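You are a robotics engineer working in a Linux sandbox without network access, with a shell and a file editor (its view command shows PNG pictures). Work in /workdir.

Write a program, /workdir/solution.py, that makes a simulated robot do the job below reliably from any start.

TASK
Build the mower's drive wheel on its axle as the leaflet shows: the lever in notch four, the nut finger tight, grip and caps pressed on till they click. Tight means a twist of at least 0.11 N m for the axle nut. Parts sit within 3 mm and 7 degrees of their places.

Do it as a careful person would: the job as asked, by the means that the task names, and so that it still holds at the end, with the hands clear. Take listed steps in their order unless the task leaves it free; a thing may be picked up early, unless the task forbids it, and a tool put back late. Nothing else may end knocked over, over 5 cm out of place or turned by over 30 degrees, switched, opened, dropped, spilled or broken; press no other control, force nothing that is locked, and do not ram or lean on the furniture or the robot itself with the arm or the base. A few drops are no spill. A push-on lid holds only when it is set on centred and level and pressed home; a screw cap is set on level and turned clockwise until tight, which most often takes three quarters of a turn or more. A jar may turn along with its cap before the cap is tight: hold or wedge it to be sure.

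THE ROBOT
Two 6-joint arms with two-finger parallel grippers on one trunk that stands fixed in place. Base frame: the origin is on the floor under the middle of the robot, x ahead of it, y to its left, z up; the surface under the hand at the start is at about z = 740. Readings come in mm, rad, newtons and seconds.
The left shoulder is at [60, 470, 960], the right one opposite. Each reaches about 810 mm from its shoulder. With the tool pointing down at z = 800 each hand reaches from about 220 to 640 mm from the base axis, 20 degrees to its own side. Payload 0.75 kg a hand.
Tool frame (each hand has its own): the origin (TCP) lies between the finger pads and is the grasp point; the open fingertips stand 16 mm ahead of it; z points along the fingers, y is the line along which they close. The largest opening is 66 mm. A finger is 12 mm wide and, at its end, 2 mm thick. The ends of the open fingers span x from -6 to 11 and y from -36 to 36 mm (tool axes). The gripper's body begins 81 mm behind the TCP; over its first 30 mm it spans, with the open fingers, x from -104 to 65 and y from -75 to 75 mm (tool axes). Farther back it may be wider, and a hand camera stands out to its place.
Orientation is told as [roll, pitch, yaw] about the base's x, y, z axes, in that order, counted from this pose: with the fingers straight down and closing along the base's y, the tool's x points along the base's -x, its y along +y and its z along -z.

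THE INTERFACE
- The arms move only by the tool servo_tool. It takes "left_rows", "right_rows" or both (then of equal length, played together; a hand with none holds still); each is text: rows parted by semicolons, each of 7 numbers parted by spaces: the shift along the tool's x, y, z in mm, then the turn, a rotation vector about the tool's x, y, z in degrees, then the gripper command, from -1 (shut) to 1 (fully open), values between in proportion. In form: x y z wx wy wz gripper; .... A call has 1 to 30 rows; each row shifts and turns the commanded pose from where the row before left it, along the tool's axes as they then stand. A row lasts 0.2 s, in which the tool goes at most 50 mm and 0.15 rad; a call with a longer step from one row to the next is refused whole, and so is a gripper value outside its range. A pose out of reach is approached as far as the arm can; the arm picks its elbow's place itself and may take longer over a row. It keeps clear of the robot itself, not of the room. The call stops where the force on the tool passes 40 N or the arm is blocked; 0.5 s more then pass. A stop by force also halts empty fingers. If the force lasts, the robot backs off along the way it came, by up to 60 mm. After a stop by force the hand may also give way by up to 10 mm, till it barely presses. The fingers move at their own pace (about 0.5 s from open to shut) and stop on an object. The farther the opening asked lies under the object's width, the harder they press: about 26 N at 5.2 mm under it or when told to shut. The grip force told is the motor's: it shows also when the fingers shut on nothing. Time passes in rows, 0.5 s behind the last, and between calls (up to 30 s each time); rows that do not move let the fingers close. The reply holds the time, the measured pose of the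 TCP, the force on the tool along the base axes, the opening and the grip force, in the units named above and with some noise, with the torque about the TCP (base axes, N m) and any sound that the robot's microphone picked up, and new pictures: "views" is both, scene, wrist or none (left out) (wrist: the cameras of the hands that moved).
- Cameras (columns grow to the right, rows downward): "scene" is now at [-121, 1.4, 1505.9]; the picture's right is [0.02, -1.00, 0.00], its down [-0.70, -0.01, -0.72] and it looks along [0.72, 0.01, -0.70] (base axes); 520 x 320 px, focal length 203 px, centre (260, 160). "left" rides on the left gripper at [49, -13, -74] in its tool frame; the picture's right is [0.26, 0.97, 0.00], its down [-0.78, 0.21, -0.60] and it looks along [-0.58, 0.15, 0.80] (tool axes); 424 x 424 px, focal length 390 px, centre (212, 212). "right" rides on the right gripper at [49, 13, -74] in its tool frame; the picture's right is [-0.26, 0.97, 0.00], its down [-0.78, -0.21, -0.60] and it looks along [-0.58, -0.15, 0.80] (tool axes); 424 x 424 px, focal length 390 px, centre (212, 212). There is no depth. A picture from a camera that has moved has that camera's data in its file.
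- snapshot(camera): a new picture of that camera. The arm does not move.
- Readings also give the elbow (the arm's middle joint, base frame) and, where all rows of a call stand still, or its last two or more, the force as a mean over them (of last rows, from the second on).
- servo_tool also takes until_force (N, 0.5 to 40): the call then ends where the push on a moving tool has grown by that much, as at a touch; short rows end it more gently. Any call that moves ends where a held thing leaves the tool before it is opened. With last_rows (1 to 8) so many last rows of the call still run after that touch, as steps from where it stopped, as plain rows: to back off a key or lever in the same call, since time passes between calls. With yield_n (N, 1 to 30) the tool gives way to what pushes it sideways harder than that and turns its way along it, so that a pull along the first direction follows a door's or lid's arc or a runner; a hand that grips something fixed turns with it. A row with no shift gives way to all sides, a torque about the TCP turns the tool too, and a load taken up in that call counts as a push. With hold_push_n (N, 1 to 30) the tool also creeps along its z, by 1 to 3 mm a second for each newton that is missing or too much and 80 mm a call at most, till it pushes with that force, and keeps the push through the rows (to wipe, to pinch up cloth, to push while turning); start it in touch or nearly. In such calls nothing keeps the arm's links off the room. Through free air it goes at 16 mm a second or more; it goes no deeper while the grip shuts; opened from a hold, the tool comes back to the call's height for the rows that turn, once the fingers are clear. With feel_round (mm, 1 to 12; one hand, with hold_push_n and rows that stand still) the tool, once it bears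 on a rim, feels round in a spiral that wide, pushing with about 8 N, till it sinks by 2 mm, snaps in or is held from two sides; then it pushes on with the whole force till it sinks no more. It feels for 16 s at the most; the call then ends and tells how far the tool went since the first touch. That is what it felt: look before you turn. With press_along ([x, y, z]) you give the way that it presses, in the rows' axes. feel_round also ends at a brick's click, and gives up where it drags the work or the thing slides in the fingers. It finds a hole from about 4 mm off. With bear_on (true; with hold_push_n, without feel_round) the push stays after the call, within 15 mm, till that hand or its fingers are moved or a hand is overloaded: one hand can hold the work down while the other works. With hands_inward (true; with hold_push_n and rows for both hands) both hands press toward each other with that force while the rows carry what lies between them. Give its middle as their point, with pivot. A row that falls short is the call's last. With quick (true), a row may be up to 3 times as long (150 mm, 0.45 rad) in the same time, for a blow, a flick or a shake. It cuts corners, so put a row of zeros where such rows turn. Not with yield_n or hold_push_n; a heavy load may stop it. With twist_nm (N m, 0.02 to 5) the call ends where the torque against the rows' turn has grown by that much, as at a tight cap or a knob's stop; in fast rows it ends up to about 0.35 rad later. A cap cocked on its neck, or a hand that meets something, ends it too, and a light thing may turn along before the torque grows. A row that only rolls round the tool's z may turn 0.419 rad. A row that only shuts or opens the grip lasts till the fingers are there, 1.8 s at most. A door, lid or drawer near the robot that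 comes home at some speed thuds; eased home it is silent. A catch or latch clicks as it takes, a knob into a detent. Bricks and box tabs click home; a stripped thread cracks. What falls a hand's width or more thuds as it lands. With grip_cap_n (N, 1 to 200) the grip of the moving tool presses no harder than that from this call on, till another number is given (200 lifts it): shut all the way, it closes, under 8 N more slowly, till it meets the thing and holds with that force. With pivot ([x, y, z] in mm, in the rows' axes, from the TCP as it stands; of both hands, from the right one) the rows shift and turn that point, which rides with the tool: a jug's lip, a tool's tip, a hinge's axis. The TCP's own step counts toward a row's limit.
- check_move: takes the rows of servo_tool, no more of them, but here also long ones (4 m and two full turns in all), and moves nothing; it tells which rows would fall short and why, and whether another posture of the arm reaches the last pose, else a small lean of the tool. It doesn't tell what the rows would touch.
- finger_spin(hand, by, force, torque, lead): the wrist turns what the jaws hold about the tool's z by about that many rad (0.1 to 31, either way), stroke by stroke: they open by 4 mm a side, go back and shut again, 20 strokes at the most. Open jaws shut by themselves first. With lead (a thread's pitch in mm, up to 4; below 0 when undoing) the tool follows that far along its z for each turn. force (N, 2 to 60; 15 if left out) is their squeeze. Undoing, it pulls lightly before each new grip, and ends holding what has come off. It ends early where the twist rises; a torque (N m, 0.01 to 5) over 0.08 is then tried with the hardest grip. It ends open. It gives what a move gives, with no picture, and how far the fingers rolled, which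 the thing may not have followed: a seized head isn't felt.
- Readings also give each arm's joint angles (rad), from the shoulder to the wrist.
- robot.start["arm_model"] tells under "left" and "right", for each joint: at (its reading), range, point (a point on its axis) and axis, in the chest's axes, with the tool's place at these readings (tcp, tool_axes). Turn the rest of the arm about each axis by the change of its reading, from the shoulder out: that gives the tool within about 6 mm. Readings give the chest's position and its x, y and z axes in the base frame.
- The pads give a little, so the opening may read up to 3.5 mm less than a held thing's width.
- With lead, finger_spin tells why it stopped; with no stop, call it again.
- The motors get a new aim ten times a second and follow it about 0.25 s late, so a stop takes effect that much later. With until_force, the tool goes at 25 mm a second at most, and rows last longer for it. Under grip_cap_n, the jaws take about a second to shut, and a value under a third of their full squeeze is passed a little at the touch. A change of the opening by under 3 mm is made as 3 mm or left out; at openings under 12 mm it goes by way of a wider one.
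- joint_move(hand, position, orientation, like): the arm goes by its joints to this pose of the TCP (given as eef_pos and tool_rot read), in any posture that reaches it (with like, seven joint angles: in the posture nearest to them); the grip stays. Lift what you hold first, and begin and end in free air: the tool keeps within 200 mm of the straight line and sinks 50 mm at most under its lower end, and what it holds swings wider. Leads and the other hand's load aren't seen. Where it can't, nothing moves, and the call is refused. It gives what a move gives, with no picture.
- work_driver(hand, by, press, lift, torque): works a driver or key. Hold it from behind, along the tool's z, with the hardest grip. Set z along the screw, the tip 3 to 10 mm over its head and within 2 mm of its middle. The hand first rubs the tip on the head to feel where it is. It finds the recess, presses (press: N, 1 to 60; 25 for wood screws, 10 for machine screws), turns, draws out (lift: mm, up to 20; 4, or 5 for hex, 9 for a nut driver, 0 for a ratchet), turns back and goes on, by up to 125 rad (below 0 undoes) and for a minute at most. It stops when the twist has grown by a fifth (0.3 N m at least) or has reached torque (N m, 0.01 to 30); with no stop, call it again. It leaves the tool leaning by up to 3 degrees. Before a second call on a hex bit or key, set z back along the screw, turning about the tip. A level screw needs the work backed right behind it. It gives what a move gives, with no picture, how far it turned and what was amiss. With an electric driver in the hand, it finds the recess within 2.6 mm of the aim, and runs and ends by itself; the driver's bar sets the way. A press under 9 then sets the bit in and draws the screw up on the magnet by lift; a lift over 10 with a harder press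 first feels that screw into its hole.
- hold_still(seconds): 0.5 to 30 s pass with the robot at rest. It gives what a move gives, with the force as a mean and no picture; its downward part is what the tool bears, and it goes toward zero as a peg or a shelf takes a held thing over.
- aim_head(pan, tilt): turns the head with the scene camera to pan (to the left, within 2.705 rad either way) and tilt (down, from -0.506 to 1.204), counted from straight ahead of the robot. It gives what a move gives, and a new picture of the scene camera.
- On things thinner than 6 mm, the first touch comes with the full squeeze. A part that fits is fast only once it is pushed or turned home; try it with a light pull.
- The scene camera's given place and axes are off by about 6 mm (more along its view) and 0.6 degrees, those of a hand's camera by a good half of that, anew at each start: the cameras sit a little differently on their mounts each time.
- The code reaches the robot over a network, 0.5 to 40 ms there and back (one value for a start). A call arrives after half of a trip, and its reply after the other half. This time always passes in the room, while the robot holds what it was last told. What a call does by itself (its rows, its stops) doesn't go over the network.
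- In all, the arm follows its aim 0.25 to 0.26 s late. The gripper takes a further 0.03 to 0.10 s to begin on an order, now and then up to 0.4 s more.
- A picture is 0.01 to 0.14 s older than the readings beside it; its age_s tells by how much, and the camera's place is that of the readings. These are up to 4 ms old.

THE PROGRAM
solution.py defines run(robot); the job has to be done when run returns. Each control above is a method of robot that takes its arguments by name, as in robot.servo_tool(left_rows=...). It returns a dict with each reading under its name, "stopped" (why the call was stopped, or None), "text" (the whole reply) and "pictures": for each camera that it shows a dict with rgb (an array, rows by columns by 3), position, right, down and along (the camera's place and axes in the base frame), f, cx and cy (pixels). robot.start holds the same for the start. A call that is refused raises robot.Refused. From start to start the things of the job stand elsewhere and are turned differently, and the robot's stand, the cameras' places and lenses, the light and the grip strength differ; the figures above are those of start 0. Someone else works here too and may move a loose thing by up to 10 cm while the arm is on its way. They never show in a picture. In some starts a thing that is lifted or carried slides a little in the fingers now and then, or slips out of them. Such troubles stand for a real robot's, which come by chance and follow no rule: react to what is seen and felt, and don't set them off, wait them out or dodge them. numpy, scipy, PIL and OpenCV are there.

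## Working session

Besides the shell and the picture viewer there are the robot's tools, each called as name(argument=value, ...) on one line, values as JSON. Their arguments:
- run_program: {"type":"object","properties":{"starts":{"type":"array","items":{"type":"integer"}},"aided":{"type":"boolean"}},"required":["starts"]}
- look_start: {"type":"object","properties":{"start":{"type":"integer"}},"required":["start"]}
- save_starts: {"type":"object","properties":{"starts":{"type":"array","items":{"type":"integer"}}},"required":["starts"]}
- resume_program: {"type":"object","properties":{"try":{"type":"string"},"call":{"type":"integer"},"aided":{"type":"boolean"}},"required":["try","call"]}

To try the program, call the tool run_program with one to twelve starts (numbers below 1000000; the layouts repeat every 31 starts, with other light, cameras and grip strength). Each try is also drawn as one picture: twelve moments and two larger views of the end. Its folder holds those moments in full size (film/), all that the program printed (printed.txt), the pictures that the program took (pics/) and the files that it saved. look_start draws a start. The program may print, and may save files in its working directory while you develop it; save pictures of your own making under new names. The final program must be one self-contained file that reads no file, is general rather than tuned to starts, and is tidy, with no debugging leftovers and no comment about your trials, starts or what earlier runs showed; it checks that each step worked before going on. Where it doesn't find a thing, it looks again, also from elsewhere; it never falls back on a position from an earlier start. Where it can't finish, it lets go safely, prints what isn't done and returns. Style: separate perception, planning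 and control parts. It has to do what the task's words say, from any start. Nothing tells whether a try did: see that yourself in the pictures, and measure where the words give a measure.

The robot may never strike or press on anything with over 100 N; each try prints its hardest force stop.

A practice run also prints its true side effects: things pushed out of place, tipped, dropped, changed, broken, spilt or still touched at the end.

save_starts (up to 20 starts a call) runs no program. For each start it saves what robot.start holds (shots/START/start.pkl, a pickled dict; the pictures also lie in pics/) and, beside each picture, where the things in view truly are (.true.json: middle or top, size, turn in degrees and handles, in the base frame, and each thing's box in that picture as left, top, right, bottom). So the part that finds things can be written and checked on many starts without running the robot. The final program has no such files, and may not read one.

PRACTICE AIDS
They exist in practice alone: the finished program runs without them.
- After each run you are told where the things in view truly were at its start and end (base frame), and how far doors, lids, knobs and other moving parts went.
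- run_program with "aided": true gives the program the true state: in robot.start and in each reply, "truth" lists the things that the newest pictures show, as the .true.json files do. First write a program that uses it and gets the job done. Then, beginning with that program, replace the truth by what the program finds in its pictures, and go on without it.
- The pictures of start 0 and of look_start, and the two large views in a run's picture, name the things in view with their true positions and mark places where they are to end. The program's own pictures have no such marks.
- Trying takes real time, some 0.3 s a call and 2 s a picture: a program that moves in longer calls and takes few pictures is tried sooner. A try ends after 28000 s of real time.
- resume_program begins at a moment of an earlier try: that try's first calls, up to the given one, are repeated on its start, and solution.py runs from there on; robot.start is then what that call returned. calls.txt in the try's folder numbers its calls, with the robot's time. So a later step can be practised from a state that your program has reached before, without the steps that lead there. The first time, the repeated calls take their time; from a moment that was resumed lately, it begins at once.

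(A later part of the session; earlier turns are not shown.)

```bash
cd /workdir && cat src/14_things.py src/40_plan.py
```

```text
# ====================================================================== the things of the job

# The fixture's frame: origin on the table under the axle, x toward the middle notch.
PLATE_TOP, PEG_TOP, SHAFT_STEP, SHAFT_TOP, SHOULDER, AXLE_TOP, SHAFT_X = 18.0, 27.1, 51.6, 57.6, 80.0, 95.2, -42.0
PLATE = np.vstack([arc(119.8, -33.7, 33.7, 9), arc(14.0, 42.2, 114.5, 6, (78.4, 71.0)),
                   arc(25.9, 114.5, 245.5, 13, (-48.1, 0)), arc(14.0, -114.5, -42.2, 6, (78.4, -71.0))])
FOOT = oblong(-91.9, 52.2, -61.9, 61.9)
PEGS = arc(107.9, -40, 40, 6)
FIXTURE = Shape(
    Slab(PLATE, 14.5, PLATE_TOP), Slab(FOOT, 0, 5.7, underside=False),
    *(Turned([(4.95, PLATE_TOP), (4.95, 24.7), (3.4, PEG_TOP), (0, PEG_TOP)], peg) for peg in PEGS),
    Turned([(6.2, PLATE_TOP), (6.2, 78.7), (4.9, SHOULDER), (4.9, 93.5), (3.65, AXLE_TOP), (0, AXLE_TOP)]),
    Turned([(5.9, PLATE_TOP), (5.9, 50.2), (4.4, SHAFT_STEP), (4.4, 56.4), (3.5, SHAFT_TOP), (0, SHAFT_TOP)],
           (SHAFT_X, 0), faint=(0,)),
    Turned([(13.7, PLATE_TOP), (13.7, 25.5), (10.5, 25.5), (10.5, PLATE_TOP)], (SHAFT_X, 0), faint=(3,)))
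FIXTURE_BULK = [Block(PLATE, PLATE_TOP), Block(FOOT, 10), Round(6.3, AXLE_TOP), Round(6, SHAFT_TOP, (SHAFT_X, 0)),
                Round(13.8, 25.5, (SHAFT_X, 0)), *(Round(5, PEG_TOP, peg) for peg in PEGS)]
# Beside the fixture stand the leaflet's board and, far to the right, the things of another job.
SURROUNDINGS = [Block(oblong(-230, 230, 275, 450), 275), Block(oblong(620, 1200, -250, 450), 90)]
OWN_STAND = [Block(oblong(-300, 187, -650, 650), 836), Round(65, 1020, (60, 470)), Round(65, 1020, (60, -470))]

OPENING = 66.0
# Cross sections of a finger in the tool's frame: z, the span of x, and the span of y outside the opening.
FINGER = ((16.3, -1.9, 8.2, 0, 1.8), (-40, -21.6, 19.6, 5.2, 25.7), (-50, -25, 23.5, 6, 27), (-62, -25, 23.5, 7, 27))


def finger_shape(opening):
    return Shape(*(Wedge([(x, side * (opening / 2 + y), z) for z, x0, x1, y0, y1 in FINGER
                          for x in (x0, x1) for y in (y0, y1)]) for side in (-1, 1)))


@dataclass(eq=False)
class Kind:
    """A kind of part. Its frame has the origin in the middle of its underside as built in, and z along its bore."""
    name: str
    shape: Shape
    radius: float
    height: float
    level: float              # the height of the edges that show best from above
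    tint: tuple               # least and most red, least and most blue, against the table's colour
    width: float              # across the place where it is held
    low: float                # how far down the fingertips may come
    at: float = 0.0           # where along x it is held
    sides: int = 0            # from how many sides it can be held; 0 for any
    period: float = 0.0       # the least turn about z after which it looks the same; 0 if it is round
    reversible: bool = False
    bulk: list = None

    def __post_init__(self):
        self.bulk = self.bulk or [Round(self.radius, self.height)]

    @property
    def keyed(self):
        return self.period == TURN

    @property
    def flat(self):
        return self.height < 4

    @property
    def wide(self):
        return self.radius > 50


@dataclass(eq=False)
class Rest:
    """A way for a part to lie on the table: `frame` is its pose above a point of the table."""
    kind: Kind
    frame: np.ndarray
    shape: Shape
    level: float
    period: float
    bulk: list
    stays: bool = False       # the bulk is a stand's, which stays when the part is taken
    floor: float = 0.0        # the height of what it lies on, if that is the work itself


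def ring(radius, bore, height, chamfer=0.0):
    top = [(radius, height), (bore, height)]
    if chamfer:
        top = [(radius, height - chamfer), (radius - chamfer, height), (bore + chamfer, height), (bore, height - chamfer)]
    return Shape(Turned([(radius, 0), *top, (bore, 0), (radius, 0)], faint=(len(top) + 2,)))


def teeth(count, flank):
    tooth = np.array([(r, -half) for r, half in flank] + list(flank[::-1]))
    return np.vstack([tooth @ turn_z(TURN * i / count)[:2, :2].T for i in range(count)])


GREY, BRASS = (0.05, 0.45, -0.1, 0.35), (0.2, 0.8, -1.2, -0.2)
LEVER_POST, LEVER_THICKNESS = 133.3, 7.6
LEVER = Kind(
    "height lever",
    Shape(Slab(np.vstack([arc(14.05, 40, 320, 17), arc(9.05, -90, 90, 9, (133.7, 0))]), 0, LEVER_THICKNESS, [(0, 0, 6.5)]),
          Turned([(4.4, LEVER_THICKNESS), (4.4, 24.9), (3.6, 25.7), (0, 25.7)], (LEVER_POST, 0))),
    143, 26, 7.6, GREY, width=18.1, low=1.0, at=20, sides=2, period=TURN,
    bulk=[Round(14, 7.6), Block(oblong(0, 143, -9, 9), 7.6), Round(4.5, 26, (LEVER_POST, 0))])
LEVER_BY_POST = replace(LEVER, width=8.8, low=11, at=LEVER_POST, sides=0)
BUSHING = Kind("bronze bushing", ring(9.87, 6.17, 15.9, 0.7), 10, 16, 16, BRASS, width=20, low=8.5, reversible=True)
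SHIELD = Kind(
    "dust shield",
    Shape(Slab(arc(57.1, 0, 352.5, 48), 0, 2, [(SHAFT_X, 0, 10.45), (0, 0, 6.55)]),
          Turned([(10.65, 2), (10.65, 14.6), (6.55, 14.6), (6.55, 0)], faint=(3,))),
    57, 15, 2, GREY, width=21.5, low=4.5, period=TURN, bulk=[Round(57, 2), Round(10.8, 15)])
GRIP = Kind(
    "lever grip",
    Shape(Turned([(4.4, 19), (4.4, 1.2), (5.6, 0), (10, 0), (11.05, 1.05), (11.05, 24), (7, 28.2), (0, 28.2)], faint=(0,))),
    11, 28, 26, (0.15, 0.8, -2, -0.1), width=22, low=9)
BEARING = Kind(
    "ball bearing",
    Shape(Turned([(13.8, 0), (13.8, 8.5), (11.9, 8.5), (8.85, 8.5), (6.55, 8.5), (6.55, 0), (13.8, 0)], faint=(6,))),
    14, 8.7, 8.5, (0.35, 0.9, -0.1, 0.3), width=28, low=3.5, reversible=True)
BRONZE_WASHER = Kind("bronze washer", ring(11.85, 6.45, 2.9), 12, 3, 3, BRASS, width=24, low=-2, reversible=True)
SLEEVE = Kind("spacer sleeve", ring(8.4, 6.45, 19.7), 8.5, 20, 20, (0, 0.33, -0.1, 0.3), width=17, low=9, reversible=True)
GEAR = Kind(
    "pinion gear", Shape(Slab(teeth(14, [(11.3, 1.3), (13.85, 1.25), (15.6, 0.45)]), 0, 13.9, [(0, 0, 6.2)])),
    15.7, 14, 14, GREY, width=31, low=4, period=TURN / 14, reversible=True)
PINION_CAP = Kind(
    "pinion cap", Shape(Turned([(4.5, 6), (4.5, 0), (8.5, 0), (8.5, 7.4), (7.85, 8.5), (0, 8.5)], faint=(0,))),
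    8.5, 8.4, 8, (-0.6, 0.2, 0.3, 1.2), width=17, low=1.8)
WHEEL = Kind(
    "drive wheel",
    Shape(Turned([(87, 0), (93, 6), (93, 34), (87, 41), (61.5, 41), (58, 41), (58, 33), (18.65, 33), (18.65, 45),
                  (14.1, 45), (14.1, 39), (8.9, 39), (8.9, 0)], faint=(0, 1, 2, 3, 12))),
    94, 46, 41, GREY, width=37.3, low=37, bulk=[Round(94, 42, inner=57), Round(94, 35), Round(18.7, 45.5)])
STEEL_WASHER = Kind("steel washer", ring(10.75, 5.65, 2.25), 11, 2.3, 2, GREY, width=22, low=-2.2, reversible=True)
NUT = Kind("axle nut", Shape(Slab(arc(9.6, 0, 300, 6), 0, 9.8, [(0, 0, 5.25)])), 9.8, 10, 10, BRASS,
           width=17, low=1.5, sides=6, period=TURN / 6, reversible=True)
HUB_CAP = Kind(
    "hub cap", Shape(Turned([(19, 30), (19, 0), (22.9, 0), (22.9, 33.6), (19.9, 36.7), (0, 36.7)], faint=(0,))),
    23, 37, 35, (0.7, 3, -0.4, 0.5), width=46, low=23)


@cache
def upright(kind):
    return Rest(kind, np.eye(4), kind.shape, kind.level, kind.period, kind.bulk)


@cache
def on_side(kind):
    frame = pose((-kind.height / 2, 0, kind.radius), turn_y(math.pi / 2))
    bulk = [Block(oblong(-kind.height / 2, kind.height / 2, -kind.radius, kind.radius), 2 * kind.radius)]
    return Rest(kind, frame, Shape(*kind.shape.solids, frame=frame), kind.radius + 2, TURN, bulk)


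def on_stand(kind, neck, peg):
    seat = 14.0
    stand = Turned([(16.9, -seat), (16.9, 3.3 - seat), (neck, 3.3 - seat), (neck, 0), (peg, 0), (peg, 3.7),
                    (peg - 1.05, 5), (0, 5)], faint=(4,))
    frame = pose(seat * UP)
    return Rest(kind, frame, Shape(stand, *kind.shape.solids, frame=frame), seat + kind.height, 0.0,
                [Round(17, 3.5), Round(neck, seat + 5)], stays=True)


LAID_OUT = [upright(kind) for kind in (WHEEL, SHIELD, LEVER, HUB_CAP, BEARING, GEAR, BUSHING, SLEEVE, PINION_CAP, NUT)]
LAID_OUT += [on_side(GRIP), on_stand(BRONZE_WASHER, 8.1, 5.65), on_stand(STEEL_WASHER, 7.45, 4.7)]


@cache
def raised(rest, floor):
    lift = pose(floor * UP)
    return replace(rest, frame=lift @ rest.frame, shape=Shape(*rest.kind.shape.solids, frame=lift @ rest.frame),
                   level=rest.level + floor, bulk=[bulk.placed(lift) for bulk in rest.bulk], floor=floor)


def ways_to_lie(kinds):
    """How parts may lie that have been moved or have fallen: on the table, the plate, the shield or the wheel."""
    rests = [rest for rest in LAID_OUT if rest.kind in kinds]
    rests += [upright(kind) for kind in (GRIP, BRONZE_WASHER, STEEL_WASHER) if kind in kinds]
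    rests += [on_side(kind) for kind in (BUSHING, SLEEVE, HUB_CAP) if kind in kinds]
    return rests + [raised(rest, floor) for rest in rests if not rest.stays and not rest.kind.wide
                    for floor in (PLATE_TOP, 28.0, 63.3, 71.3)]


@dataclass(eq=False)
class Step:
    """One part of the leaflet, with its seat in the fixture's frame."""
    kind: Kind
    seat: np.ndarray
    ledges: tuple             # the heights of its underside at which it meets something unless it is well centred
    key: float = None         # the height at which it meets something unless it is turned right
    tamp: float = None        # the opening with which the fingertips can press it home
    short: float = 0.0        # how far above its seat the fingers let it go
    tight: bool = False       # it goes home only under pressure
    clicks: bool = False

    @property
    def depth(self):
        """How far above its seat the part is clear of its shaft."""
        return (self.ledges[0] if self.seat[:2, 3].any() else AXLE_TOP) - self.seat[2, 3]


NOTCH_FOUR = turn_z(math.radians(-16))
THREAD_PITCH, FLAT = 1.5, TURN / 6
ON_AXLE, ON_SHAFT = (AXLE_TOP, SHOULDER), (SHAFT_TOP, SHAFT_STEP)
STEPS = [
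    Step(LEVER, pose((0, 0, PLATE_TOP), NOTCH_FOUR), ON_AXLE, key=PEG_TOP),
    Step(BUSHING, pose((SHAFT_X, 0, PLATE_TOP)), ON_SHAFT, tamp=14, short=6, tight=True),
    Step(SHIELD, pose((0, 0, 26)), ON_AXLE, key=34),
    Step(GRIP, pose(NOTCH_FOUR @ (LEVER_POST, 0, 26)), (44,), tamp=0, short=1.5, tight=True, clicks=True),
    Step(BEARING, pose((0, 0, 41)), ON_AXLE, tamp=19, short=34, tight=True),
    Step(BRONZE_WASHER, pose((SHAFT_X, 0, 34)), ON_SHAFT, tamp=16, short=1),
    Step(SLEEVE, pose((0, 0, 50)), ON_AXLE, short=1),
    Step(GEAR, pose((SHAFT_X, 0, 37)), ON_SHAFT),
    Step(PINION_CAP, pose((SHAFT_X, 0, SHAFT_STEP)), (SHAFT_TOP,), tamp=0, short=1.5, tight=True, clicks=True),
    Step(WHEEL, pose((0, 0, 30.3)), (AXLE_TOP, 70), key=45),
    Step(BEARING, pose((0, 0, 70)), ON_AXLE, tamp=18, short=5, tight=True),
    Step(STEEL_WASHER, pose((0, 0, 80)), (AXLE_TOP,), tamp=14, short=12.5),
    Step(NUT, pose((0, 0, 82.4)), (AXLE_TOP,), short=10),
    Step(HUB_CAP, pose((0, 0, 64)), (75,), tamp=0, short=2, tight=True, clicks=True),
]


# ====================================================================== planning: room and reach

LEAST_BEND = 0.2
JOINT_LOW = np.array([-2.1, -1.3, LEAST_BEND + 0.21, -2.4, 0.2, -3.0])
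JOINT_HIGH = np.array([2.1, 1.205, 2.85, 2.4, 2.15, 3.0])
JOINT_RESERVE = np.array([0.1, 0.065, 0.15, 0.2, 0.1, 0.15])
JOINT_ARMS = np.array([600, 600, 500, 330, 330, 300])


def rim_points(x0, x1, y0, y1, z, spacing):
    corners = np.array(oblong(x0, x1, y0, y1), float)
    sides = [np.linspace(a, b, math.ceil(norm(b - a) / spacing), endpoint=False)
             for a, b in zip(corners, np.roll(corners, -1, 0))]
    return np.c_[np.vstack(sides), np.full(sum(map(len, sides)), z)]


def hand_points(opening):
    """Points on the gripper in the tool's frame, and the room that each is to keep."""
    table = np.array(FINGER + ((-80, -25, 23.5, 7, 42),))[::-1]
    finger = np.vstack([rim_points(*(np.interp(z, table[:, 0], column) for column in table.T[1:]), z, spacing)
                        for z, spacing in ((16.3, 4), (11, 5), (4, 6), (-5, 8), (-16, 10), (-28, 12), (-40, 12),
                                           (-52, 12), (-66, 14), (-80, 14))]) + (0, opening / 2, 0)
    body = [rim_points(-35, 35, -75, 75, z, 16) for z in (-81, -120)]
    body += [rim_points(-104, -60, -24, 24, -81, 15), rim_points(-104, -60, -24, 24, -135, 24),
             rim_points(36, 65, -28, 28, -62, 15), rim_points(36, 65, -28, 28, -92, 28),
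             rim_points(-40, 40, -40, 40, -200, 40)]
    points = np.vstack([finger, finger * (1, -1, 1), *body])
    return points, np.interp(-points[:, 2], (-16.3, 0, 40, 80), (0, 1.5, 4, 7))


def finger_points(opening, spare):
    """Points that lie `spare` outside the fingers' ends, and the room that each is to keep."""
    table = np.array(FINGER)[::-1]
    rims = []
    for z in (16.3, 8, -4):
        x0, x1, y0, y1 = (np.interp(z, table[:, 0], column) for column in table.T[1:])
        rims.append(rim_points(x0 - spare, x1 + spare, y0, y1 + spare, z - 0.6 * spare, 5))
    finger = np.vstack(rims) + (0, opening / 2, 0)
    return np.vstack([finger, finger * (1, -1, 1)]), np.zeros(2 * len(finger))


def clearance(poses, points, room, obstacles):
    """For each pose, the least gap of the points to the table and the obstacles, less the room they keep."""
    placed = carry(poses, points)
    least = (placed[..., 2] - TABLE - room).min(-1)
    low, high = placed.reshape(-1, 3).min(0) - 30, placed.reshape(-1, 3).max(0) + 30
    for thing in obstacles:
        if thing.top > low[2] and np.all((thing.at > low[:2] - thing.radius) & (thing.at < high[:2] + thing.radius)):
            least = np.minimum(least, (thing.gaps(placed) - room).min(-1))
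    return least


def in_reach(q, reserve=1.0):
    return ((q > JOINT_LOW + reserve * JOINT_RESERVE) & (q < JOINT_HIGH - reserve * JOINT_RESERVE)).all(-1)


def strain(q):
    """How awkward a posture is: a stretched elbow, a straight wrist, joints near their ends."""
    return (np.maximum(0, 0.9 - q[..., 2]) * 3 + np.maximum(0, 0.6 - q[..., 4]) * 3
            + np.maximum(0, abs(q[..., 5]) - 2.2) + 0.15 * abs(q[..., 3]))


def viewpoints(gauge, target, distances, obstacles):
    """Postures whose camera sees the target between the open fingers, and how far off plumb each looks at it."""
    turn, lean, distance = grid(np.radians(np.arange(-150, 151, 15)), np.radians(np.arange(-35, 41, 7.5)), distances)
    R = tool_axes(gauge.linkage.bearing(target) + turn, lean)
    eye = gauge.mount[:3, 3]
    sight = unit((0, 0, 8) - eye)
    poses = pose(target - R @ eye - R @ sight * distance[:, None], R)
    q = gauge.linkage.joints(poses)
    good = in_reach(q)
    if good.any():
        good[good] = clearance(poses[good], *hand_points(OPENING), obstacles) > 12
    return q[good], np.arccos(-(R @ sight)[good, 2]), distance[good]


def spread_out(postures, first, count):
    """Postures as unlike each other as can be, in an order that keeps the way short."""
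    chosen = [first]
    while len(chosen) < count:
        apart = np.linalg.norm((postures[:, None] - np.array(chosen)) * (2, 2, 2, 1, 1.5, 0.7), axis=-1).min(1)
        chosen.append(postures[np.argmax(apart)])
    tour = [chosen.pop(0)]
    while chosen:
        tour.append(chosen.pop(int(np.argmin([abs((q - tour[-1]) * JOINT_ARMS).max() for q in chosen]))))
    return tour


def eased(length, step):
    """Shares of a way, from rest to rest, with no step longer than `step`."""
    count = max(1, math.ceil(length / step))
    speeds = np.minimum(1, (np.minimum(np.arange(count + 2), np.arange(count + 2)[::-1]) + 1) / 2)
    return np.cumsum(speeds) / speeds.sum() if count > 1 else np.array([1.0])


def joint_line(start, goal, step):
    return start + (goal - start) * eased(abs((goal - start) * JOINT_ARMS).max(), step)[:, None]


def straight_line(linkage, start, goal, step):
    change = offset(goal, start)
    shares = eased(max(norm(change[:3]), norm(change[3:]) * 200), step)
    return linkage.joints(np.array([nudged(start, change * share) for share in shares]), LEAST_BEND)


def route(linkage, start, goal, points, room, obstacles, step=40.0):
    """Joint angles from one posture to another: straight up as far as needed, across, and straight down."""
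    ends = linkage.tool(np.array([start, goal]))
    needed = np.clip(clearance(ends, points, room, obstacles).min() - 2, 3, 14)
    far = norm(ends[1, :2, 3] - ends[0, :2, 3]) > 120
    least = np.maximum(0, TABLE + 58 - carry(ends, points)[..., 2].min(1)) * far
    for height in (0, *(TABLE + np.arange(50, 330, 25))):
        rises = np.maximum(least, height - ends[:, 2, 3])
        if height and np.all(rises == least):
            continue
        over = shifted(ends, rises[:, None] * UP)
        across = linkage.joints(over, LEAST_BEND)
        if clearance(linkage.tool(joint_line(*across, 12)), points, room, obstacles).min() > needed:
            break
    legs = [straight_line(linkage, ends[0], over[0], step * 0.6)] if rises[0] > 1 else []
    legs.append(joint_line(*across, step))
    if rises[1] > 1:
        legs.append(straight_line(linkage, over[1], ends[1], step * 0.6))
    return np.vstack(legs)
```

```bash
cd /workdir && cat src/45_grasp.py
```

```text
def lookouts(gauge, obstacles):
    """Postures from which to search the table, with their cameras' poses."""
    bearing, out, turn, lean = grid(np.radians(np.arange(-80, 81, 10)), np.arange(200, 561, 60),
                                    np.radians([-60, -30, 0, 30, 60]), np.radians([-30, -15, 0]))
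    places = gauge.linkage.shoulder * (1, 1, 0) + np.c_[out * np.cos(bearing), out * np.sin(bearing), 0 * out + TABLE + 215]
    poses = pose(places, tool_axes(bearing + turn, lean))
    q = gauge.linkage.joints(poses)
    good = in_reach(q) & (abs(places[:, 1]) < 620)
    good[good] = clearance(poses[good], *hand_points(OPENING), obstacles) > 20
    return q[good], poses[good] @ gauge.mount


class SearchPlan:
    """Chooses one view after another, each the one that shows most of what is still unseen.

    When all has been seen, a new round begins from other postures.
    """

    def __init__(self, gauges, cells, worth, obstacles):
        self.cells, self.worth, self.round = cells, worth, 0
        self.unseen = np.ones(len(cells), bool)
        self.options = [(side, q, camera) for side, gauge in zip(HANDS, gauges)
                        for q, camera in zip(*lookouts(gauge, obstacles))]
        self.sides = np.array([side for side, _, _ in self.options])
        self.postures = np.array([q for _, q, _ in self.options])
        sights = {side: gauge.open_hand() for side, gauge in zip(HANDS, gauges)}
        self.shows = np.array([in_good_sight(camera, sights[side], cells) for side, _, camera in self.options])

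    def left(self):  #D
        return self.round, int(self.unseen.sum())  #D

    def gain(self, view):
        return (in_good_sight(view.camera, view, self.cells) & self.unseen) @ self.worth

    def tick_off(self, view):
        self.unseen &= ~in_good_sight(view.camera, view, self.cells)

    def next_view(self, side, joints):
        gains = self.shows @ (self.worth * self.unseen)
        if gains.max() < 2.5 * self.worth.min():
            self.round += 1
            self.unseen[:] = True
            gains = self.shows @ self.worth
        if self.round > 1:
            return None
        way = np.where(self.sides == side, abs((self.postures - joints) * JOINT_ARMS).max(1), 1500 if side else 0)
        best = int(np.argmax(gains / (1 + way / 1200 + 0.1 * strain(self.postures))))
        self.shows[(self.sides == self.sides[best]) & (abs(self.postures - self.postures[best]).max(1) < 0.3)] = False
        return self.options[best][:2]


# ====================================================================== planning: grasps and moves

GRASP_TURNS, GRASP_LEANS = np.radians(np.arange(0, 360, 15)), np.radians(np.arange(-180, 180, 7.5))
FINGER_GAP = 6.0
SET_DOWN_COST = 4.0


def fingertip(lean):
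    """The point of the fingers' ends that is laid on a part's axis, and how far above their lowest corner it is."""
    sine = np.sin(lean)
    aside, back = 3.0 * np.clip(sine / 0.45, -1, 1), 4.0 * np.clip((abs(sine) - 0.7) / 0.3, 0, 1)
    return np.stack([3.15 + aside, 0 * sine, 16.3 - back], -1), (5.05 - abs(aside)) * abs(sine)


def grasp(kind, turn, lean):
    """The tool's pose in the frame of the part that it holds."""
    tip, above = fingertip(lean)
    height = kind.height / 2 + (kind.low + above - kind.height / 2) * np.clip(2 * np.cos(lean), -1, 1)
    return pose(np.stack([kind.at + 0 * height, 0 * height, height], -1), tool_axes(turn, lean)) @ pose(-tip)


def pose_costs(linkage, tools, opening, obstacles, lift, lenient=False):
    """What it costs to stand at each tool pose and to rise from it by `lift`; infinite where that can't be done.

    Plans keep some reserve, which is given up (`lenient`) as a last resort, or once the part is in the fingers.
    """
    costs = np.full(tools.shape[:-2], np.inf)
    low, high = linkage.joints(tools), linkage.joints(shifted(tools, lift * UP))
    reserve = 0.0 if lenient else 1.0
    good = in_reach(low, reserve) & in_reach(high, reserve) & (abs(low - high).max(-1) < 1.1 - 0.2 * reserve)
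    good &= (abs(tools[..., 2, 1]) < 0.25 - 0.13 * reserve) & (tools[..., 2, 2] < -0.36 - 0.14 * reserve)
    if good.any():
        points, room = hand_points(opening)
        tight = clearance(tools[good], points, room, obstacles)
        wide = clearance(tools[good], points[room > 3], room[room > 3], obstacles)
        cramped = sum(cost * (clearance(tools[good], *finger_points(opening, spare), obstacles) < 0)
                      for spare, cost in ((2, 4), (4, 1.5), (7, 0.4)))
        lean, slant = np.arccos(-tools[good][:, 2, 2]), np.arccos(-tools[good][:, 2, :3] @ unit((-46, 0, 88)))
        costs[good] = np.where(tight > 2.5 * reserve - 2.5, np.maximum(strain(low[good]), strain(high[good])) * 0.5 + 2 * lean ** 2
                               + 0.4 * slant ** 2 + np.maximum(0, 1 - wide / 10) + cramped + np.maximum(0, -tight), np.inf)
    return costs


@dataclass(eq=False)
class Station:
    """A pose of a part. For each arm and grasp: the cost of holding it there, and that of taking it up from there."""
    hold: Kind
    pose: np.ndarray
    holding: np.ndarray
    taking: np.ndarray
    rest: Rest = None


def held_out(linkage, tools):
    """How far from the shoulder the weight of the hand and its load hangs."""
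    return np.linalg.norm((tools[..., :3, 3] - 80 * tools[..., :3, 2] - linkage.shoulder)[..., :2], axis=-1)


def station(linkages, hold, T, obstacles, lift, rest=None, floor=0.0):
    """The wheel is so heavy that an arm which is stretched far can still lower it, but no longer lift it."""
    turn, lean = np.meshgrid(GRASP_TURNS, GRASP_LEANS, indexing="ij")
    tools = shifted(T @ grasp(hold, turn, lean), max(0, TABLE + floor + 0.3 - T[2, 3] - hold.low) * UP)
    costs = np.min([[pose_costs(linkage, tools, hold.width + 2 * FINGER_GAP, obstacles, lift, lenient) + 9 * lenient
                     for linkage in linkages] for lenient in ([False] if rest else [False, True])], axis=0)
    out = np.array([held_out(linkage, tools) for linkage in linkages]) * (hold is WHEEL)
    taking = costs + np.interp(out, (555, 585, 600, 650), (0, 1, 5, 60))
    if hold.sides:
        taking[:, abs(wrap(GRASP_TURNS, TURN / hold.sides)) > 0.01] = np.inf
    return Station(hold, T, costs + np.interp(out, (570, 610, 680), (0, 1, 10)), taking, rest)


def link(source, target):
    """The cost of the best single carry between two stations, with its arm and grasp."""
    total = source.taking + (target.holding if source.hold.keyed else target.holding.min(1, keepdims=True))
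    best = np.unravel_index(np.argmin(total), total.shape)
    return total[best], best


@dataclass
class Move:
    """One carry of a part: to its seat, or, with a `rest`, to a place on the table from which it is taken anew."""
    cost: float
    side: str
    hold: Kind
    frame: np.ndarray         # the part as it is to be built in, in the frame in which it was seen
    grasp: np.ndarray
    target: np.ndarray
    rest: Rest = None


def free_places(bench, rest, obstacles, count):
    """Poses for a part on free table, spread over the stretch where the arms work. A wide one may overhang a little."""
    middle = rest.bulk[len(rest.bulk) // 2].at
    outline = footprint(rest.bulk, 14, 12.0)
    borne = np.linalg.norm(outline[:, :2] - middle, axis=1) < 75
    known = cKDTree(bench.cells[bench.is_table, :2])
    cells = bench.cells[bench.is_table & (abs(bench.cells[:, 1]) < 480) & (bench.cells[:, 0] < 660)]
    turns = np.arange(8) * TURN / 8 if rest.period == TURN else np.zeros(1)
    poses = (pose(cells[:, None], turn_z(turns)) @ pose((*-middle, 0))).reshape(-1, 4, 4)
    placed, middles = carry(poses, outline), np.repeat(cells, len(turns), axis=0)
    room = np.min([bulk.gaps(placed).min(-1) for bulk in obstacles], axis=0)
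    on_table = (known.query(placed[:, borne, :2])[0] < bench.CELL).all(-1)
    for_fingers = max(10, 64 - rest.bulk[0].radius)
    worth, chosen = np.where(on_table & (room > 0), np.minimum(room, for_fingers), -np.inf), []
    for side in np.resize((0, 0, -1, 0, 0, 1) if count > 12 else (0, -1, 1), count):
        best = np.argmax(worth - 0.2 * np.linalg.norm(middles - (380, 260 * side, TABLE), axis=1))
        away = np.linalg.norm(middles - middles[best], axis=1)
        chosen += list(poses[(away < 1) & np.isfinite(worth)])
        worth[away < 55] = -np.inf
    return chosen


def sources_of(linkages, part, hold, obstacles):
    """The stations at which a part can be taken as it lies; a grasp that has failed on it costs more."""
    frames = [np.eye(4)] + [pose(hold.height * UP, turn_x(math.pi))] * (hold.reversible and part.lying)
    sources = [station(linkages, hold, part.pose @ frame, obstacles, 40, floor=part.rest.floor) for frame in frames]
    for source in sources:
        axes = source.pose[:3, :3] @ tool_axes(*np.meshgrid(GRASP_TURNS, GRASP_LEANS, indexing="ij"))
        for side, failed in part.failed_grasps:
            source.taking[HANDS.index(side)] += 3 * ((axes * failed).sum((-1, -2)) > 2.75)
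    return sources


def gap_to(part, bulks):
    outline = carry(part.mark.pose, footprint(part.rest.bulk, 0, 8.0))
    return min(bulk.gaps(outline).min() for bulk in bulks)


def next_move(linkages, bench, part, step, keep_off=()):
    """The first carry of the cheapest way to bring a part to its seat; None if there is none.

    With `keep_off`, the way leads by a place on the table that is clear of those bulks.
    The wheel needs so much room that its way may lead by a place from which other parts have to be cleared.
    """
    kind = part.kind
    movable = [other for other in bench.parts if kind is WHEEL and other is not part and not other.rest.stays]
    others = bench.obstacles(part, *movable) + (part.bulk if part.rest.stays else []) + list(keep_off)

    def stop_at(hold, rest, T):
        own = [bulk.placed(T) for bulk in rest.bulk]
        stop = station(linkages, hold, T @ rest.frame, others + own, 40, rest)
        stop.holding += 1.5 * sum(gap_to(other, own) < 20 for other in movable) + 3 * kind.flat
        return stop

    seat = shifted(bench.fixture.pose @ bench.seat(step), step.short * UP)
    goal = station(linkages, kind, seat, others + [bulk.placed(seat) for bulk in kind.bulk], step.depth - step.short + 16)
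    holds = [kind] + [LEVER_BY_POST] * (kind is LEVER)
    sources = [source for hold in holds for source in sources_of(linkages, part, hold, bench.obstacles())]
    ways = [(*link(source, goal), source, goal) for source in sources if source.hold is kind and not keep_off]
    if all(way[0] > SET_DOWN_COST + 2 for way in ways):
        stops = [{hold: stop_at(hold, rest, T) for hold in holds}
                 for rest in [upright(kind)] + [on_side(kind)] * part.lying
                 for T in free_places(bench, rest, others, 9 if rest.period == TURN else 24)]
        onward = [link(stop[kind], goal)[0] for stop in stops]
        ready = [(stops[i], onward[i]) for i in np.argsort(onward)[:10]]
        for stop, cost in zip(stops, onward):
            cost = min(cost, *(link(stop[hold], then[hold])[0] + SET_DOWN_COST + last
                               for then, last in ready for hold in holds))
            for source in sources:
                first, how = link(source, stop[source.hold])
                ways.append((first + SET_DOWN_COST + cost, how, source, stop[source.hold]))
    ways = [way for way in ways if np.isfinite(way[0])]
    if not ways:
        return None
    cost, (arm, turn, lean), source, target = min(ways, key=lambda way: way[0])
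    return Move(cost, HANDS[arm], source.hold, inverse(part.pose) @ source.pose,
                grasp(source.hold, GRASP_TURNS[turn], GRASP_LEANS[lean]), target.pose, target.rest)


def in_the_way(linkages, bench, part, coming):
    """Whether some bulks that are to come would cover a part, or make it hard to take."""
    gap = gap_to(part, coming)
    if not 8 < gap < 90:
        return gap <= 8
    now, then = (station(linkages, part.kind, part.pose, bench.obstacles() + more, 40).taking.min()
                 for more in ([], coming))
    return then > now + 2


def best_turn(linkage, kind, target, held, obstacles, lift):
    """The target pose of a held part, turned about its own axis to suit the arm; None if no turn does."""
    turns = np.zeros(1) if kind.keyed else np.radians(np.arange(0, 360, 5))
    targets = target @ pose(R=turn_z(turns))
    own = [bulk.placed(target) for bulk in kind.bulk] if target[2, 2] > 0.9 else []
    costs = pose_costs(linkage, shifted(targets @ inverse(held), 2 * UP), kind.width + FINGER_GAP, obstacles + own, lift,
                       lenient=True)
    return targets[np.argmin(costs)] if np.isfinite(costs.min()) else None


def spare_place(linkage, bench, rest, held):
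    """A free place on the table where an arm can put what it holds; None if there is none."""
    obstacles = bench.obstacles()
    places = (best_turn(linkage, rest.kind, T @ rest.frame, held, obstacles, 25)
              for T in free_places(bench, rest, obstacles, 24))
    return next((place for place in places if place is not None), None)


def second_grasp(linkages, bench, step, tried):
    """The arm's side and the tool's pose to take a part anew on its shaft, across the directions that were tried."""
    T = levelled(bench.fixture.pose @ bench.built[step])
    costs = station(linkages, step.kind, T, bench.obstacles(), 30).taking
    for closing in tried:
        costs = costs + 2.5 * ((T[:3, :3] @ turn_z(GRASP_TURNS))[..., 1] @ closing)[:, None] ** 2
    arm, turn, lean = np.unravel_index(np.argmin(costs), costs.shape)
    if np.isinf(costs[arm, turn, lean]):
        return None
    return HANDS[arm], T @ grasp(step.kind, GRASP_TURNS[turn], GRASP_LEANS[lean])


def tamping_pose(linkages, bench, step, busy):
    """The arm's side, the tool's axes and the point of its fingertips with which to press a part home.

    Upright fingers keep a part level. One that is cocked is righted by a finger on its high side.
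    """
    T = bench.fixture.pose @ bench.built[step]
    top = carry(bench.fixture.pose @ bench.seat(step), (step.kind.height + 3) * UP)
    turn, lean = grid(GRASP_TURNS, np.radians(np.r_[-50:-10:5, -10:10:2.5, 10:51:5]))
    tips = np.c_[3.15 + 4.2 * np.clip(np.sin(lean) / 0.15, -1, 1), 0 * lean, 16.3 + 0 * lean]
    tools = pose(top, tool_axes(turn, lean)) @ pose(-tips)
    wish = (8 if step.tamp and step.tight else 3) * abs(lean) + 0.5 * (abs(lean) > 0.01)
    if step.tamp:
        across = np.cross(unit(T[:3, 2] * (1, 1, 0)), UP)
        wish += np.interp(tilt_of(T), (0.03, 0.1), (0, 6)) * (tools[:, :3, 1] @ across) ** 2
    for lenient in (False, True):
        costs = np.array([pose_costs(linkage, tools, step.kind.width + 8 if step.tamp else 0, bench.obstacles(step),
                                     step.depth + 10, lenient) + wish + 0.8 * (side != busy)
                          for side, linkage in zip(HANDS, linkages)])
        arm, best = np.unravel_index(np.argmin(costs), costs.shape)
        if np.isfinite(costs[arm, best]):
            return HANDS[arm], tools[best, :3, :3], tips[best]
    return None


@dataclass
class Sweep:
    """How an arm turns the nut: with the tool leaning so much, and heading anywhere from `first` down to `last`."""
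    side: str
    lean: float
    first: float
    last: float
    OPENING = NUT.width + 11


def best_sweep(linkages, bench, step, tried):
    """The most upright and widest sweep that an arm can make round the nut, other than those that were tried."""
    seat, options = carry(bench.fixture.pose, step.seat[:3, 3]), []
    for side, linkage in zip(HANDS, linkages):
        turns = linkage.bearing(seat) + np.radians(np.arange(180, -181, -5))
        for lean in np.radians(np.arange(-45, 46, 5)):
            tools = pose(seat, turn_z(turns)) @ grasp(NUT, 0.0, lean)
            costs = np.minimum(*(pose_costs(linkage, tools, Sweep.OPENING, bench.obstacles(), 25, lenient) + 4 * lenient
                                 for lenient in (False, True)))
            costs += 6 * abs(lean) + sum(3 for sweep in tried if sweep.side == side and abs(sweep.lean - lean) < 0.1)
            for count in (14, 26, 38):
                worst = sliding_window_view(costs, count).max(-1)
                start = np.argmin(worst)
                options.append((worst[start] + 54 / count, Sweep(side, lean, turns[start], turns[start + count - 1])))
    cost, sweep = min(options, key=lambda option: option[0])
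    return sweep if np.isfinite(cost) else None


def held_points(kind, held):
    """Points on a held part in the tool's frame."""
    under = footprint(kind.bulk, 0, 10.0)
    return carry(held, np.vstack([under, under[::3] + min(kind.height, kind.bulk[0].top) * UP]))
```

```bash
cd /workdir && cat src/50_arm.py src/60_scout.py
```

```text
# ====================================================================== control: the arms

class Trouble(Exception):
    """A step did not work out; the message says what was seen or felt."""


def read_pose(reading, side):
    roll, pitch, yaw = reading[side + "_tool_rot"]
    return pose(reading[side + "_eef_pos"], turn_z(yaw) @ turn_y(pitch) @ turn_x(roll) @ turn_y(math.pi))


class Arm:
    """One arm. Poses are true ones: the readings corrected by the gauge.

    The joints sag and stop short of their aim, so each aim is led by a margin, which is refined as the arm moves.
    They are also soft, so a force is made by aiming beyond where they stand.
    """

    # Per joint: a fixed share, and a share for each mm by which the hand's weight hangs out from the joint.
    SAG = np.array([[0, -2, 6.5, 0, 0, 0], [0, 0.054, 0, 0.052, 0.063, 0]]) / 1000
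    SLACK = np.array([[2.6, 5.9, 7.5, 2.3, 3.4, 3.5], [0, 0.028, 0, 0.03, 0.009, 0]]) / 1000
    STIFFNESS = np.array([140, 245, 340, 72, 180, 50]) * 1000.0

    def __init__(self, rig, side):
        self.rig, self.side = rig, side
        start = rig.reading
        self.linkage = Linkage(start["arm_model"][side], np.array(start["chest position"]))
        self.aim = read_pose(start, side)
        self.gauge = Gauge(self.linkage, self.aim, start["pictures"][side])
        self.learnt = np.zeros((2, 6))
        self.way = np.zeros(6)
        self.opening, self.stop = OPENING, None

    @property
    def read_joints(self):
        return self.linkage.joints(read_pose(self.rig.reading, self.side))

    @property
    def joints(self):
        return self.read_joints + self.gauge.trim

    @property
    def tool(self):
        return self.linkage.tool(self.joints)

    @property
    def width(self):
        return float(self.rig.reading[self.side + "_gripper_width"])

    @property
    def load(self):
        """How hard the tool presses down."""
        reading = self.rig.reading
        return float((reading.get(self.side + "_mean force") or reading[self.side + "_contact_force"])[2])

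    def view(self):
        """What the hand's camera shows now."""
        if self.side not in self.rig.reading.get("pictures", {}):
            self.play([], 1, picture=True)
        return HandView(self.rig.reading["pictures"][self.side], self.gauge, self.read_joints, self.width)

    def margins(self, q, way):
        """How far the aim has to lead each joint that goes down (-1), up (1) or is to bear no force (0)."""
        overhang = -self.linkage.rates(q, carry(self.linkage.tool(q), (0, 0, -110)))[2]
        slack = self.SLACK[0] + self.SLACK[1] * abs(overhang) + (self.learnt[1] - self.learnt[0]) / 2
        return self.learnt.mean(0) - self.SAG[0] - self.SAG[1] * overhang + way * slack

    def state_aim(self):
        """Tells the robot the aim outright; left to rows alone, its own idea of the aim drifts away."""
        R = self.aim[:3, :3] @ turn_y(math.pi)
        angles = [math.atan2(R[2, 1], R[2, 2]), -math.asin(R[2, 0]), math.atan2(R[1, 0], R[0, 0])]
        before, n = self.tool, _N[0]  #D
        with suppress(self.rig.robot.Refused):
            self.rig.call("joint_move", hand=self.side, position=self.aim[:3, 3].tolist(), orientation=angles,
                          like=list(self.rig.reading[self.side + "_joint angles"]))
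        note("    aim", "REFUSED" if n == _N[0] else "", offset(self.tool, before)[:3])  #D

    def sync(self):
        """Aims the arm at where it stands; needed wherever the rows sent so far don't tell its aim."""
        self.aim = self.linkage.tool(self.read_joints + self.margins(self.joints, 0))
        self.way = np.zeros(6)
        self.state_aim()

    def send(self, aims, **options):
        rows = []
        for aim in aims:
            step = inverse(self.aim) @ aim
            numbers = np.r_[step[:3, 3], np.degrees(rotvec(step[:3, :3])), 2 * self.opening / OPENING - 1]
            rows.append(" ".join(f"{n:.4f}" for n in numbers))
            self.aim = aim
        self.stop = self.rig.call("servo_tool", **{self.side + "_rows": ";".join(rows)}, **options)["stopped"]
        if self.stop or "feel_round" in options:
            self.sync()
        return not self.stop

    def play(self, aims, rest=0, picture=False, **options):
        """Sends the aims as rows, then `rest` rows that stand still. True unless the robot stopped the move."""
        steps, last = [], self.aim
        for aim in aims:
            step = offset(aim, last)
            count = max(1, math.ceil(max(norm(step[:3]) / 48, norm(step[3:]) / 0.145)))
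            steps += [nudged(last, step * (i + 1) / count) for i in range(count)]
            last = aim
        steps += [last] * rest
        for first in range(0, len(steps), 30):
            views = {"views": "wrist"} if picture and first + 30 >= len(steps) else {}
            if not self.send(steps[first:first + 30], **views, **options):
                return False
        return True

    def follow(self, goals, free=True, picture=False, **options):
        """Takes the joints through the goals. In free air the margins are refined by where they end."""
        start = reached = self.joints
        aims, margin = [], self.linkage.joints(self.aim) - self.read_joints
        for goal in goals:
            moves = abs(goal - reached) > 0.0009
            self.way = np.where(moves, np.sign(goal - reached), self.way)
            reached = np.where(moves, goal, reached)
            margin = np.where(moves | (self.way == 0), self.margins(reached, self.way), margin)
            aims.append(self.linkage.tool(reached - self.gauge.trim + margin))
        if not self.play(aims, 2 if picture else 1, picture, **options):
            return False
        MOVES.append((self.side, self.linkage.joints(self.aim), self.read_joints, self.way.copy(), reached - start, reached - self.joints, free, _N[0]))  #D
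        if free:
            miss = np.clip(reached - self.joints, -0.012, 0.012) * (reached != start)
            self.learnt += miss * np.array([np.where(self.way < 0, 0.35, 0.1), np.where(self.way > 0, 0.35, 0.1)])
            self.learnt = np.clip(self.learnt, -0.02, 0.02)
        return True

    def slide(self, goal, step=12.0, **options):
        return self.follow(straight_line(self.linkage, self.tool, goal, step), **options)

    def dip_to(self, point, height):
        """The shift that a point of the tool would make if the shoulder joint alone took it to that height."""
        place = carry(self.tool, point)
        way = self.linkage.rates(self.joints, place)[:3, 1]
        return way * (height - place[2]) / way[2]

    def line_up(self, point, target, tolerance, turn=None, rounds=6):
        """Brings a point of the tool onto the line along which it will dip to the target.

        This is left to the wrist, whose joints move in the finest steps. `turn` tells how far the tool is
        yet to turn about the vertical.
        """
        height, gain, last = carry(self.tool, point)[2], 1.0, math.inf
        for _ in range(rounds):
            place = carry(self.tool, point)
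            miss = np.r_[target - place - self.dip_to(point, target[2]), 0, 0, turn() if turn else 0]
            note("    line up", miss[:2], miss[5] * 57, place[2] - height)  #D
            if place[2] < height - 2.5:
                self.dip(point, height - 0.5)
                continue
            if norm(miss[:2]) < tolerance and abs(miss[5]) < 0.006:
                break
            gain, last = gain * (0.6 if norm(miss[:2]) > max(last, tolerance) else 1), norm(miss[:2])
            rates = self.linkage.rates(self.joints, place)
            care = weights(0.2, 0.2, 1.5, 0.01, 0.01, 0.002 if turn else 0.01)
            coarse = max(0.0004, 0.0003 * norm(miss) ** 2)
            change = gain * np.linalg.solve(rates.T @ care @ rates + weights(coarse, coarse, coarse, 0.03, 0.03, 0.03),
                                            rates.T @ care @ miss)
            if self.load > 9 or not self.follow([self.joints + change * 0.5, self.joints + change]):
                break

    def dip(self, point, height, **options):
        """Takes a point of the tool to a height by the shoulder joint alone: its way is then exact, however it jerks."""
        place = carry(self.tool, point)
        angle = (height - place[2]) / self.linkage.rates(self.joints, place)[2, 1]
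        shares = eased(abs(height - place[2]), 3.0)
        return self.follow(self.joints + np.outer(shares, (0, angle, 0, 0, 0, 0)), **options)

    def feel(self, width, force=4.0):
        """Sinks straight down till the tool bears, feels round for a way on, and sinks till it bears again."""
        lower = self.linkage.joints(shifted(self.tool, -25 * UP)) - self.gauge.trim
        down = unit(self.linkage.tool(lower)[:3, 3] - self.linkage.tool(self.read_joints)[:3, 3]) @ self.aim[:3, :3]
        self.send([self.aim] * 3, hold_push_n=force, feel_round=width, press_along=down.tolist())

    def push(self, point, force, move=np.zeros(6), rows=5, rest=2):
        """Leans on what a point of the tool touches, with about this force beyond the friction.

        The joints are also urged by `move`; the shoulder, which does most of the work, is urged in any case.
        """
        give = self.linkage.rates(self.joints, carry(self.tool, point))[:3].T @ force / self.STIFFNESS
        way = np.clip(np.where(np.arange(6) == 1, give + move, move) / 0.004, -1, 1)
        goal = self.read_joints + move + give + self.margins(self.joints, way)
        self.way = np.zeros(6)
        return self.play(self.linkage.tool(np.linspace(self.linkage.joints(self.aim), goal, rows + 1)[1:]), rest)

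    def press(self, tool, point, force, done=lambda: False, along=-UP):
        """Presses down harder and harder, keeping to the plumb line through the pose `tool`.

        It ends when `done` says so, or when the tool sinks no more under this force.
        """
        asked, sunk = 0.0, 0.0
        for _ in range(22):
            if done() or (self.load > force - 2.5 or asked > 1.2 * force) and sunk < 0.4:
                break
            asked += np.clip(0.8 * (force - self.load), 0, 6 if sunk < 1.5 else 1)
            before = carry(self.tool, point)[2]
            lower = shifted(tool, (before - np.clip(sunk + 1, 1, 5) - carry(tool, point)[2]) * UP)
            pressed = self.push(point, asked * along, self.linkage.joints(lower, LEAST_BEND) - self.joints, rows=4, rest=3)
            sunk = before - carry(self.tool, point)[2]
            PUSHES.append((self.side, self.linkage.joints(self.aim) - self.read_joints - self.margins(self.joints, 0), self.read_joints, self.rig.reading, asked, pressed))  #D
            note("    press", round(asked), carry(self.tool, point) - np.r_[carry(tool, point)[:2], TABLE], offset(self.tool, tool)[3:] * 57, np.array(self.rig.reading[self.side + "_contact_force"]), self.load, self.rig.clicks)  #D
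            if not pressed:
                break

    def relax(self):
        """Takes all push off the tool, leaving it where it is."""
        for _ in range(2):
            start = self.joints
            self.push((0, 0, 0), np.zeros(3), rows=3, rest=0)
            if abs(self.joints - start).max() < 0.004:
                break

    def set_opening(self, opening):
        self.opening = float(np.clip(opening, 0, OPENING))
        self.play([], 2)


class Rig:
    """The robot with its newest reading."""

    def __init__(self, robot):
        self.robot, self.reading = robot, robot.start
        self.arms = {side: Arm(self, side) for side in HANDS}
        self.clicks = 0

    def call(self, name, **arguments):
        self.reading = getattr(self.robot, name)(**arguments)
        self.clicks += bool(re.search("heard:.*(snap|click)", self.reading["text"]))
        return self.reading


# ====================================================================== control: looking round

class Scout:
    """Moves the cameras to find the fixture and the parts, and keeps the arms off each other."""

    def __init__(self, rig):
        self.rig, self.bench, self.busy = rig, None, None
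        self.surveyed = False

    def obstacles(self, without=None):
        """Till the table has been searched, any spot of it may hold something as high as the axle."""
        unknown = [] if self.surveyed else [Block(oblong(0, 900, -900, 900), TABLE + AXLE_TOP)]
        return unknown + (self.bench.obstacles(without) if self.bench else [])

    def travel(self, arm, goal, load=np.zeros((0, 3)), picture=False):
        arm.state_aim()
        points, room = hand_points(max(arm.opening, arm.width))
        way = route(arm.linkage, arm.joints, goal, np.vstack([points, load]), np.r_[room, np.full(len(load), 3.0)],
                    self.obstacles(), step=30 if len(load) else 40)
        if not arm.follow(way, picture=picture):
            raise Trouble(f"the {arm.side} arm was stopped on its way: {arm.stop}")

    def park(self, arm):
        self.travel(arm, arm.linkage.joints(pose(arm.linkage.shoulder + (200, 0, 10), tool_axes(0))))
        self.busy = None

    def use(self, side):
        """The arm of that side, with the other one out of its way."""
        if self.busy not in (None, side):
            self.park(self.rig.arms[self.busy])
        self.busy = side
        return self.rig.arms.get(side)

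    def look_from(self, side, q):
        arm = self.use(side)
        if arm.opening < OPENING and clearance(arm.tool[None], *hand_points(OPENING), self.obstacles())[0] < 3:
            self.travel(arm, q)
        arm.opening = OPENING
        self.travel(arm, q, picture=True)
        return arm.view()

    def look_at(self, target, slant=0.7, other_than=()):
        """A close view of a point, about `slant` off plumb, from none of the places given."""
        options = []
        for side, arm in self.rig.arms.items():
            q, slants, distances = viewpoints(arm.gauge, target, (150, 185, 220), self.obstacles())
            costs = (3 * abs(slants - slant) + distances / 150 + 0.5 * strain(q) + (side != self.busy)
                     + abs((q - arm.joints) * JOINT_ARMS).max(1) / 400 * (side == self.busy))
            for eye in other_than:
                costs += 3 * (np.linalg.norm((arm.linkage.tool(q) @ arm.gauge.mount)[:, :3, 3] - eye, axis=1) < 110)
            options += [(costs.min(), side, q[np.argmin(costs)])] if len(q) else []
        if not options:
            raise Trouble("no camera can be brought to look at the work")
        return self.look_from(*min(options, key=lambda option: option[0])[1:])

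    def inspect(self, step, least):
        """Notes how a step's part sits on its shaft, or that no picture bears it out there by more than `least`.

        Returns the pictures that it took.
        """
        bench, kind, views = self.bench, step.kind, []
        seat, best = bench.seat(step), (least, None)
        bench.built.setdefault(step, seat)
        spot = (95, 0, LEVER_THICKNESS) if kind is LEVER else (0, 0, kind.height)
        for _ in range(3):
            view = self.look_at(carry(bench.fixture.pose @ seat, spot), other_than=[view.eye for view in views])
            views.append(view)
            fixture, bodies = bench.sight_fixture(view, step), bench.bodies(step)
            fit = fit_built(view, kind, fixture @ seat, step.depth + 2, bodies)
            score = fit.support + seal_evidence(view, kind, fit.pose, bodies)
            note("  built", kind.name, round(fit.support, 2), round(score, 2), fit.count, offset(fit.pose, fixture @ seat) * (1, 1, 1, 57, 57, 57))  #D
            show(view, [(kind.shape, fit.pose), (FIXTURE, fixture)])  #D
            truth(self.rig, kind.name)  #D
            keep('built', view, step, fixture @ seat, bench, self.rig)  #D
            if score > best[0]:
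                best = score, inverse(fixture) @ fit.pose
            if best[0] > SURE:
                break
        if best[1] is None:
            del bench.built[step]
        else:
            bench.built[step] = best[1]
        return views

    def find_fixture(self):
        for arm in self.rig.arms.values():
            arm.sync()
            self.park(arm)
        for pan, tilt in ((0, 0.85), (0.3, 0.7), (-0.3, 0.7), (0, 1.05)):
            found = spot_fixture(View(self.rig.call("aim_head", pan=pan, tilt=tilt)["pictures"]["scene"]))
            if found is not None:
                self.bench = Bench([arm.gauge for arm in self.rig.arms.values()], found)
                return
        raise Trouble("the fixture with the axle is nowhere to be seen")

    def calibrate(self, side):
        """Learns an arm's errors from pictures of the fixture, taken in postures that differ widely."""
        gauge, bench, views = self.rig.arms[side].gauge, self.bench, []
        q, slant, distance = viewpoints(gauge, carry(bench.fixture.pose, (15, 0, 30)), (240, 280, 320), self.obstacles())
        first = q[np.argmin(slant + 0.2 * strain(q) + 0.3 * abs(q[:, 5]) - distance / 100)]
        for count in (8, 5):
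            for posture in spread_out(q[slant < max(0.95, slant.min() + 0.3)], first, count):
                view = self.look_from(side, posture)
                fit = fit_fixture(view, bench.fixture.pose, 90 if not views else 45 if len(views) < 4 else 16)
                note("  fixture", side, round(fit.support, 2), offset(fit.pose, bench.fixture.pose)[:3])  #D
                if fit.support > 0.55:
                    bench.survey.add(view, bench.fixture, fit, 200)
                    bench.survey.solve()
                    views.append(view)
            if len(views) >= 7:
                return views
            first = q[np.argmin(slant + 0.5 * abs(abs(q[:, 5]) - 0.8))]
        raise Trouble(f"the {side} hand's camera does not make out the fixture")

    def look_closer(self, find, finds):
        """Takes a close view of a doubtful find; returns it, and the finds that still stand."""
        eyes = [other.view.eye for other in finds if find.is_like(other)]
        view = self.look_at(carry(find.fit.pose, (0, 0, find.rest.level)), 0.3, eyes)
        closer = examine(view, find.rest, find.fit.pose, 14, least_share=0.3)
        note("  closer", find.rest.kind.name, round(find.score, 2), round(closer.score, 2))  #D
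        if closer.score > FAINT + 0.05:
            return view, finds + [closer]
        return view, [other for other in finds if not find.is_like(other)]

    def hunt(self, views=(), near=None):
        """Searches the table for the parts that are not located; `near` is where to begin."""
        bench = self.bench
        wanted = bench.missing()
        rests = [rest for rest in LAID_OUT if rest.kind in wanted] if near is None else ways_to_lie(wanted)
        taken = bench.obstacles()
        worth = np.ones(len(bench.cells)) if near is None else 1 / (1 + (np.linalg.norm(bench.cells - near, axis=1) / 70) ** 4)
        plan = SearchPlan([arm.gauge for arm in self.rig.arms.values()], bench.cells, worth, self.obstacles())
        finds, views, chosen, checked = [], list(views), [], []
        for _ in range(60):
            doubtful = [find for find in chosen if find.score < SURE and sum(map(find.is_like, checked)) < 2]
            if len(chosen) == len(wanted) and not doubtful:
                break
            if views:
                view = views.pop()
                view.place()
                if near is None and plan.gain(view) < 0.02 * worth.sum():
                    continue
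            elif doubtful and (len(chosen) == len(wanted) or plan.round):
                view, finds = self.look_closer(doubtful[0], finds)
                checked.append(doubtful[0])
            else:
                choice = plan.next_view(self.busy, self.rig.arms[self.busy or "left"].joints)
                if choice is None:
                    break
                view = self.look_from(*choice)
            plan.tick_off(view)
            bench.note_table(view)
            finds += search(view, rests)
            chosen = best_finds(finds, wanted, taken)
            note("  hunt", len(chosen), "of", len(wanted), "left", plan.left())  #D
        for find in chosen:
            part = bench.admit(find, finds)
            note("  found", part.kind.name, round(find.score, 2), part.middle, round(math.degrees(heading(part.mark.pose))))  #D
        bench.survey.solve(3)
        self.surveyed = True
```

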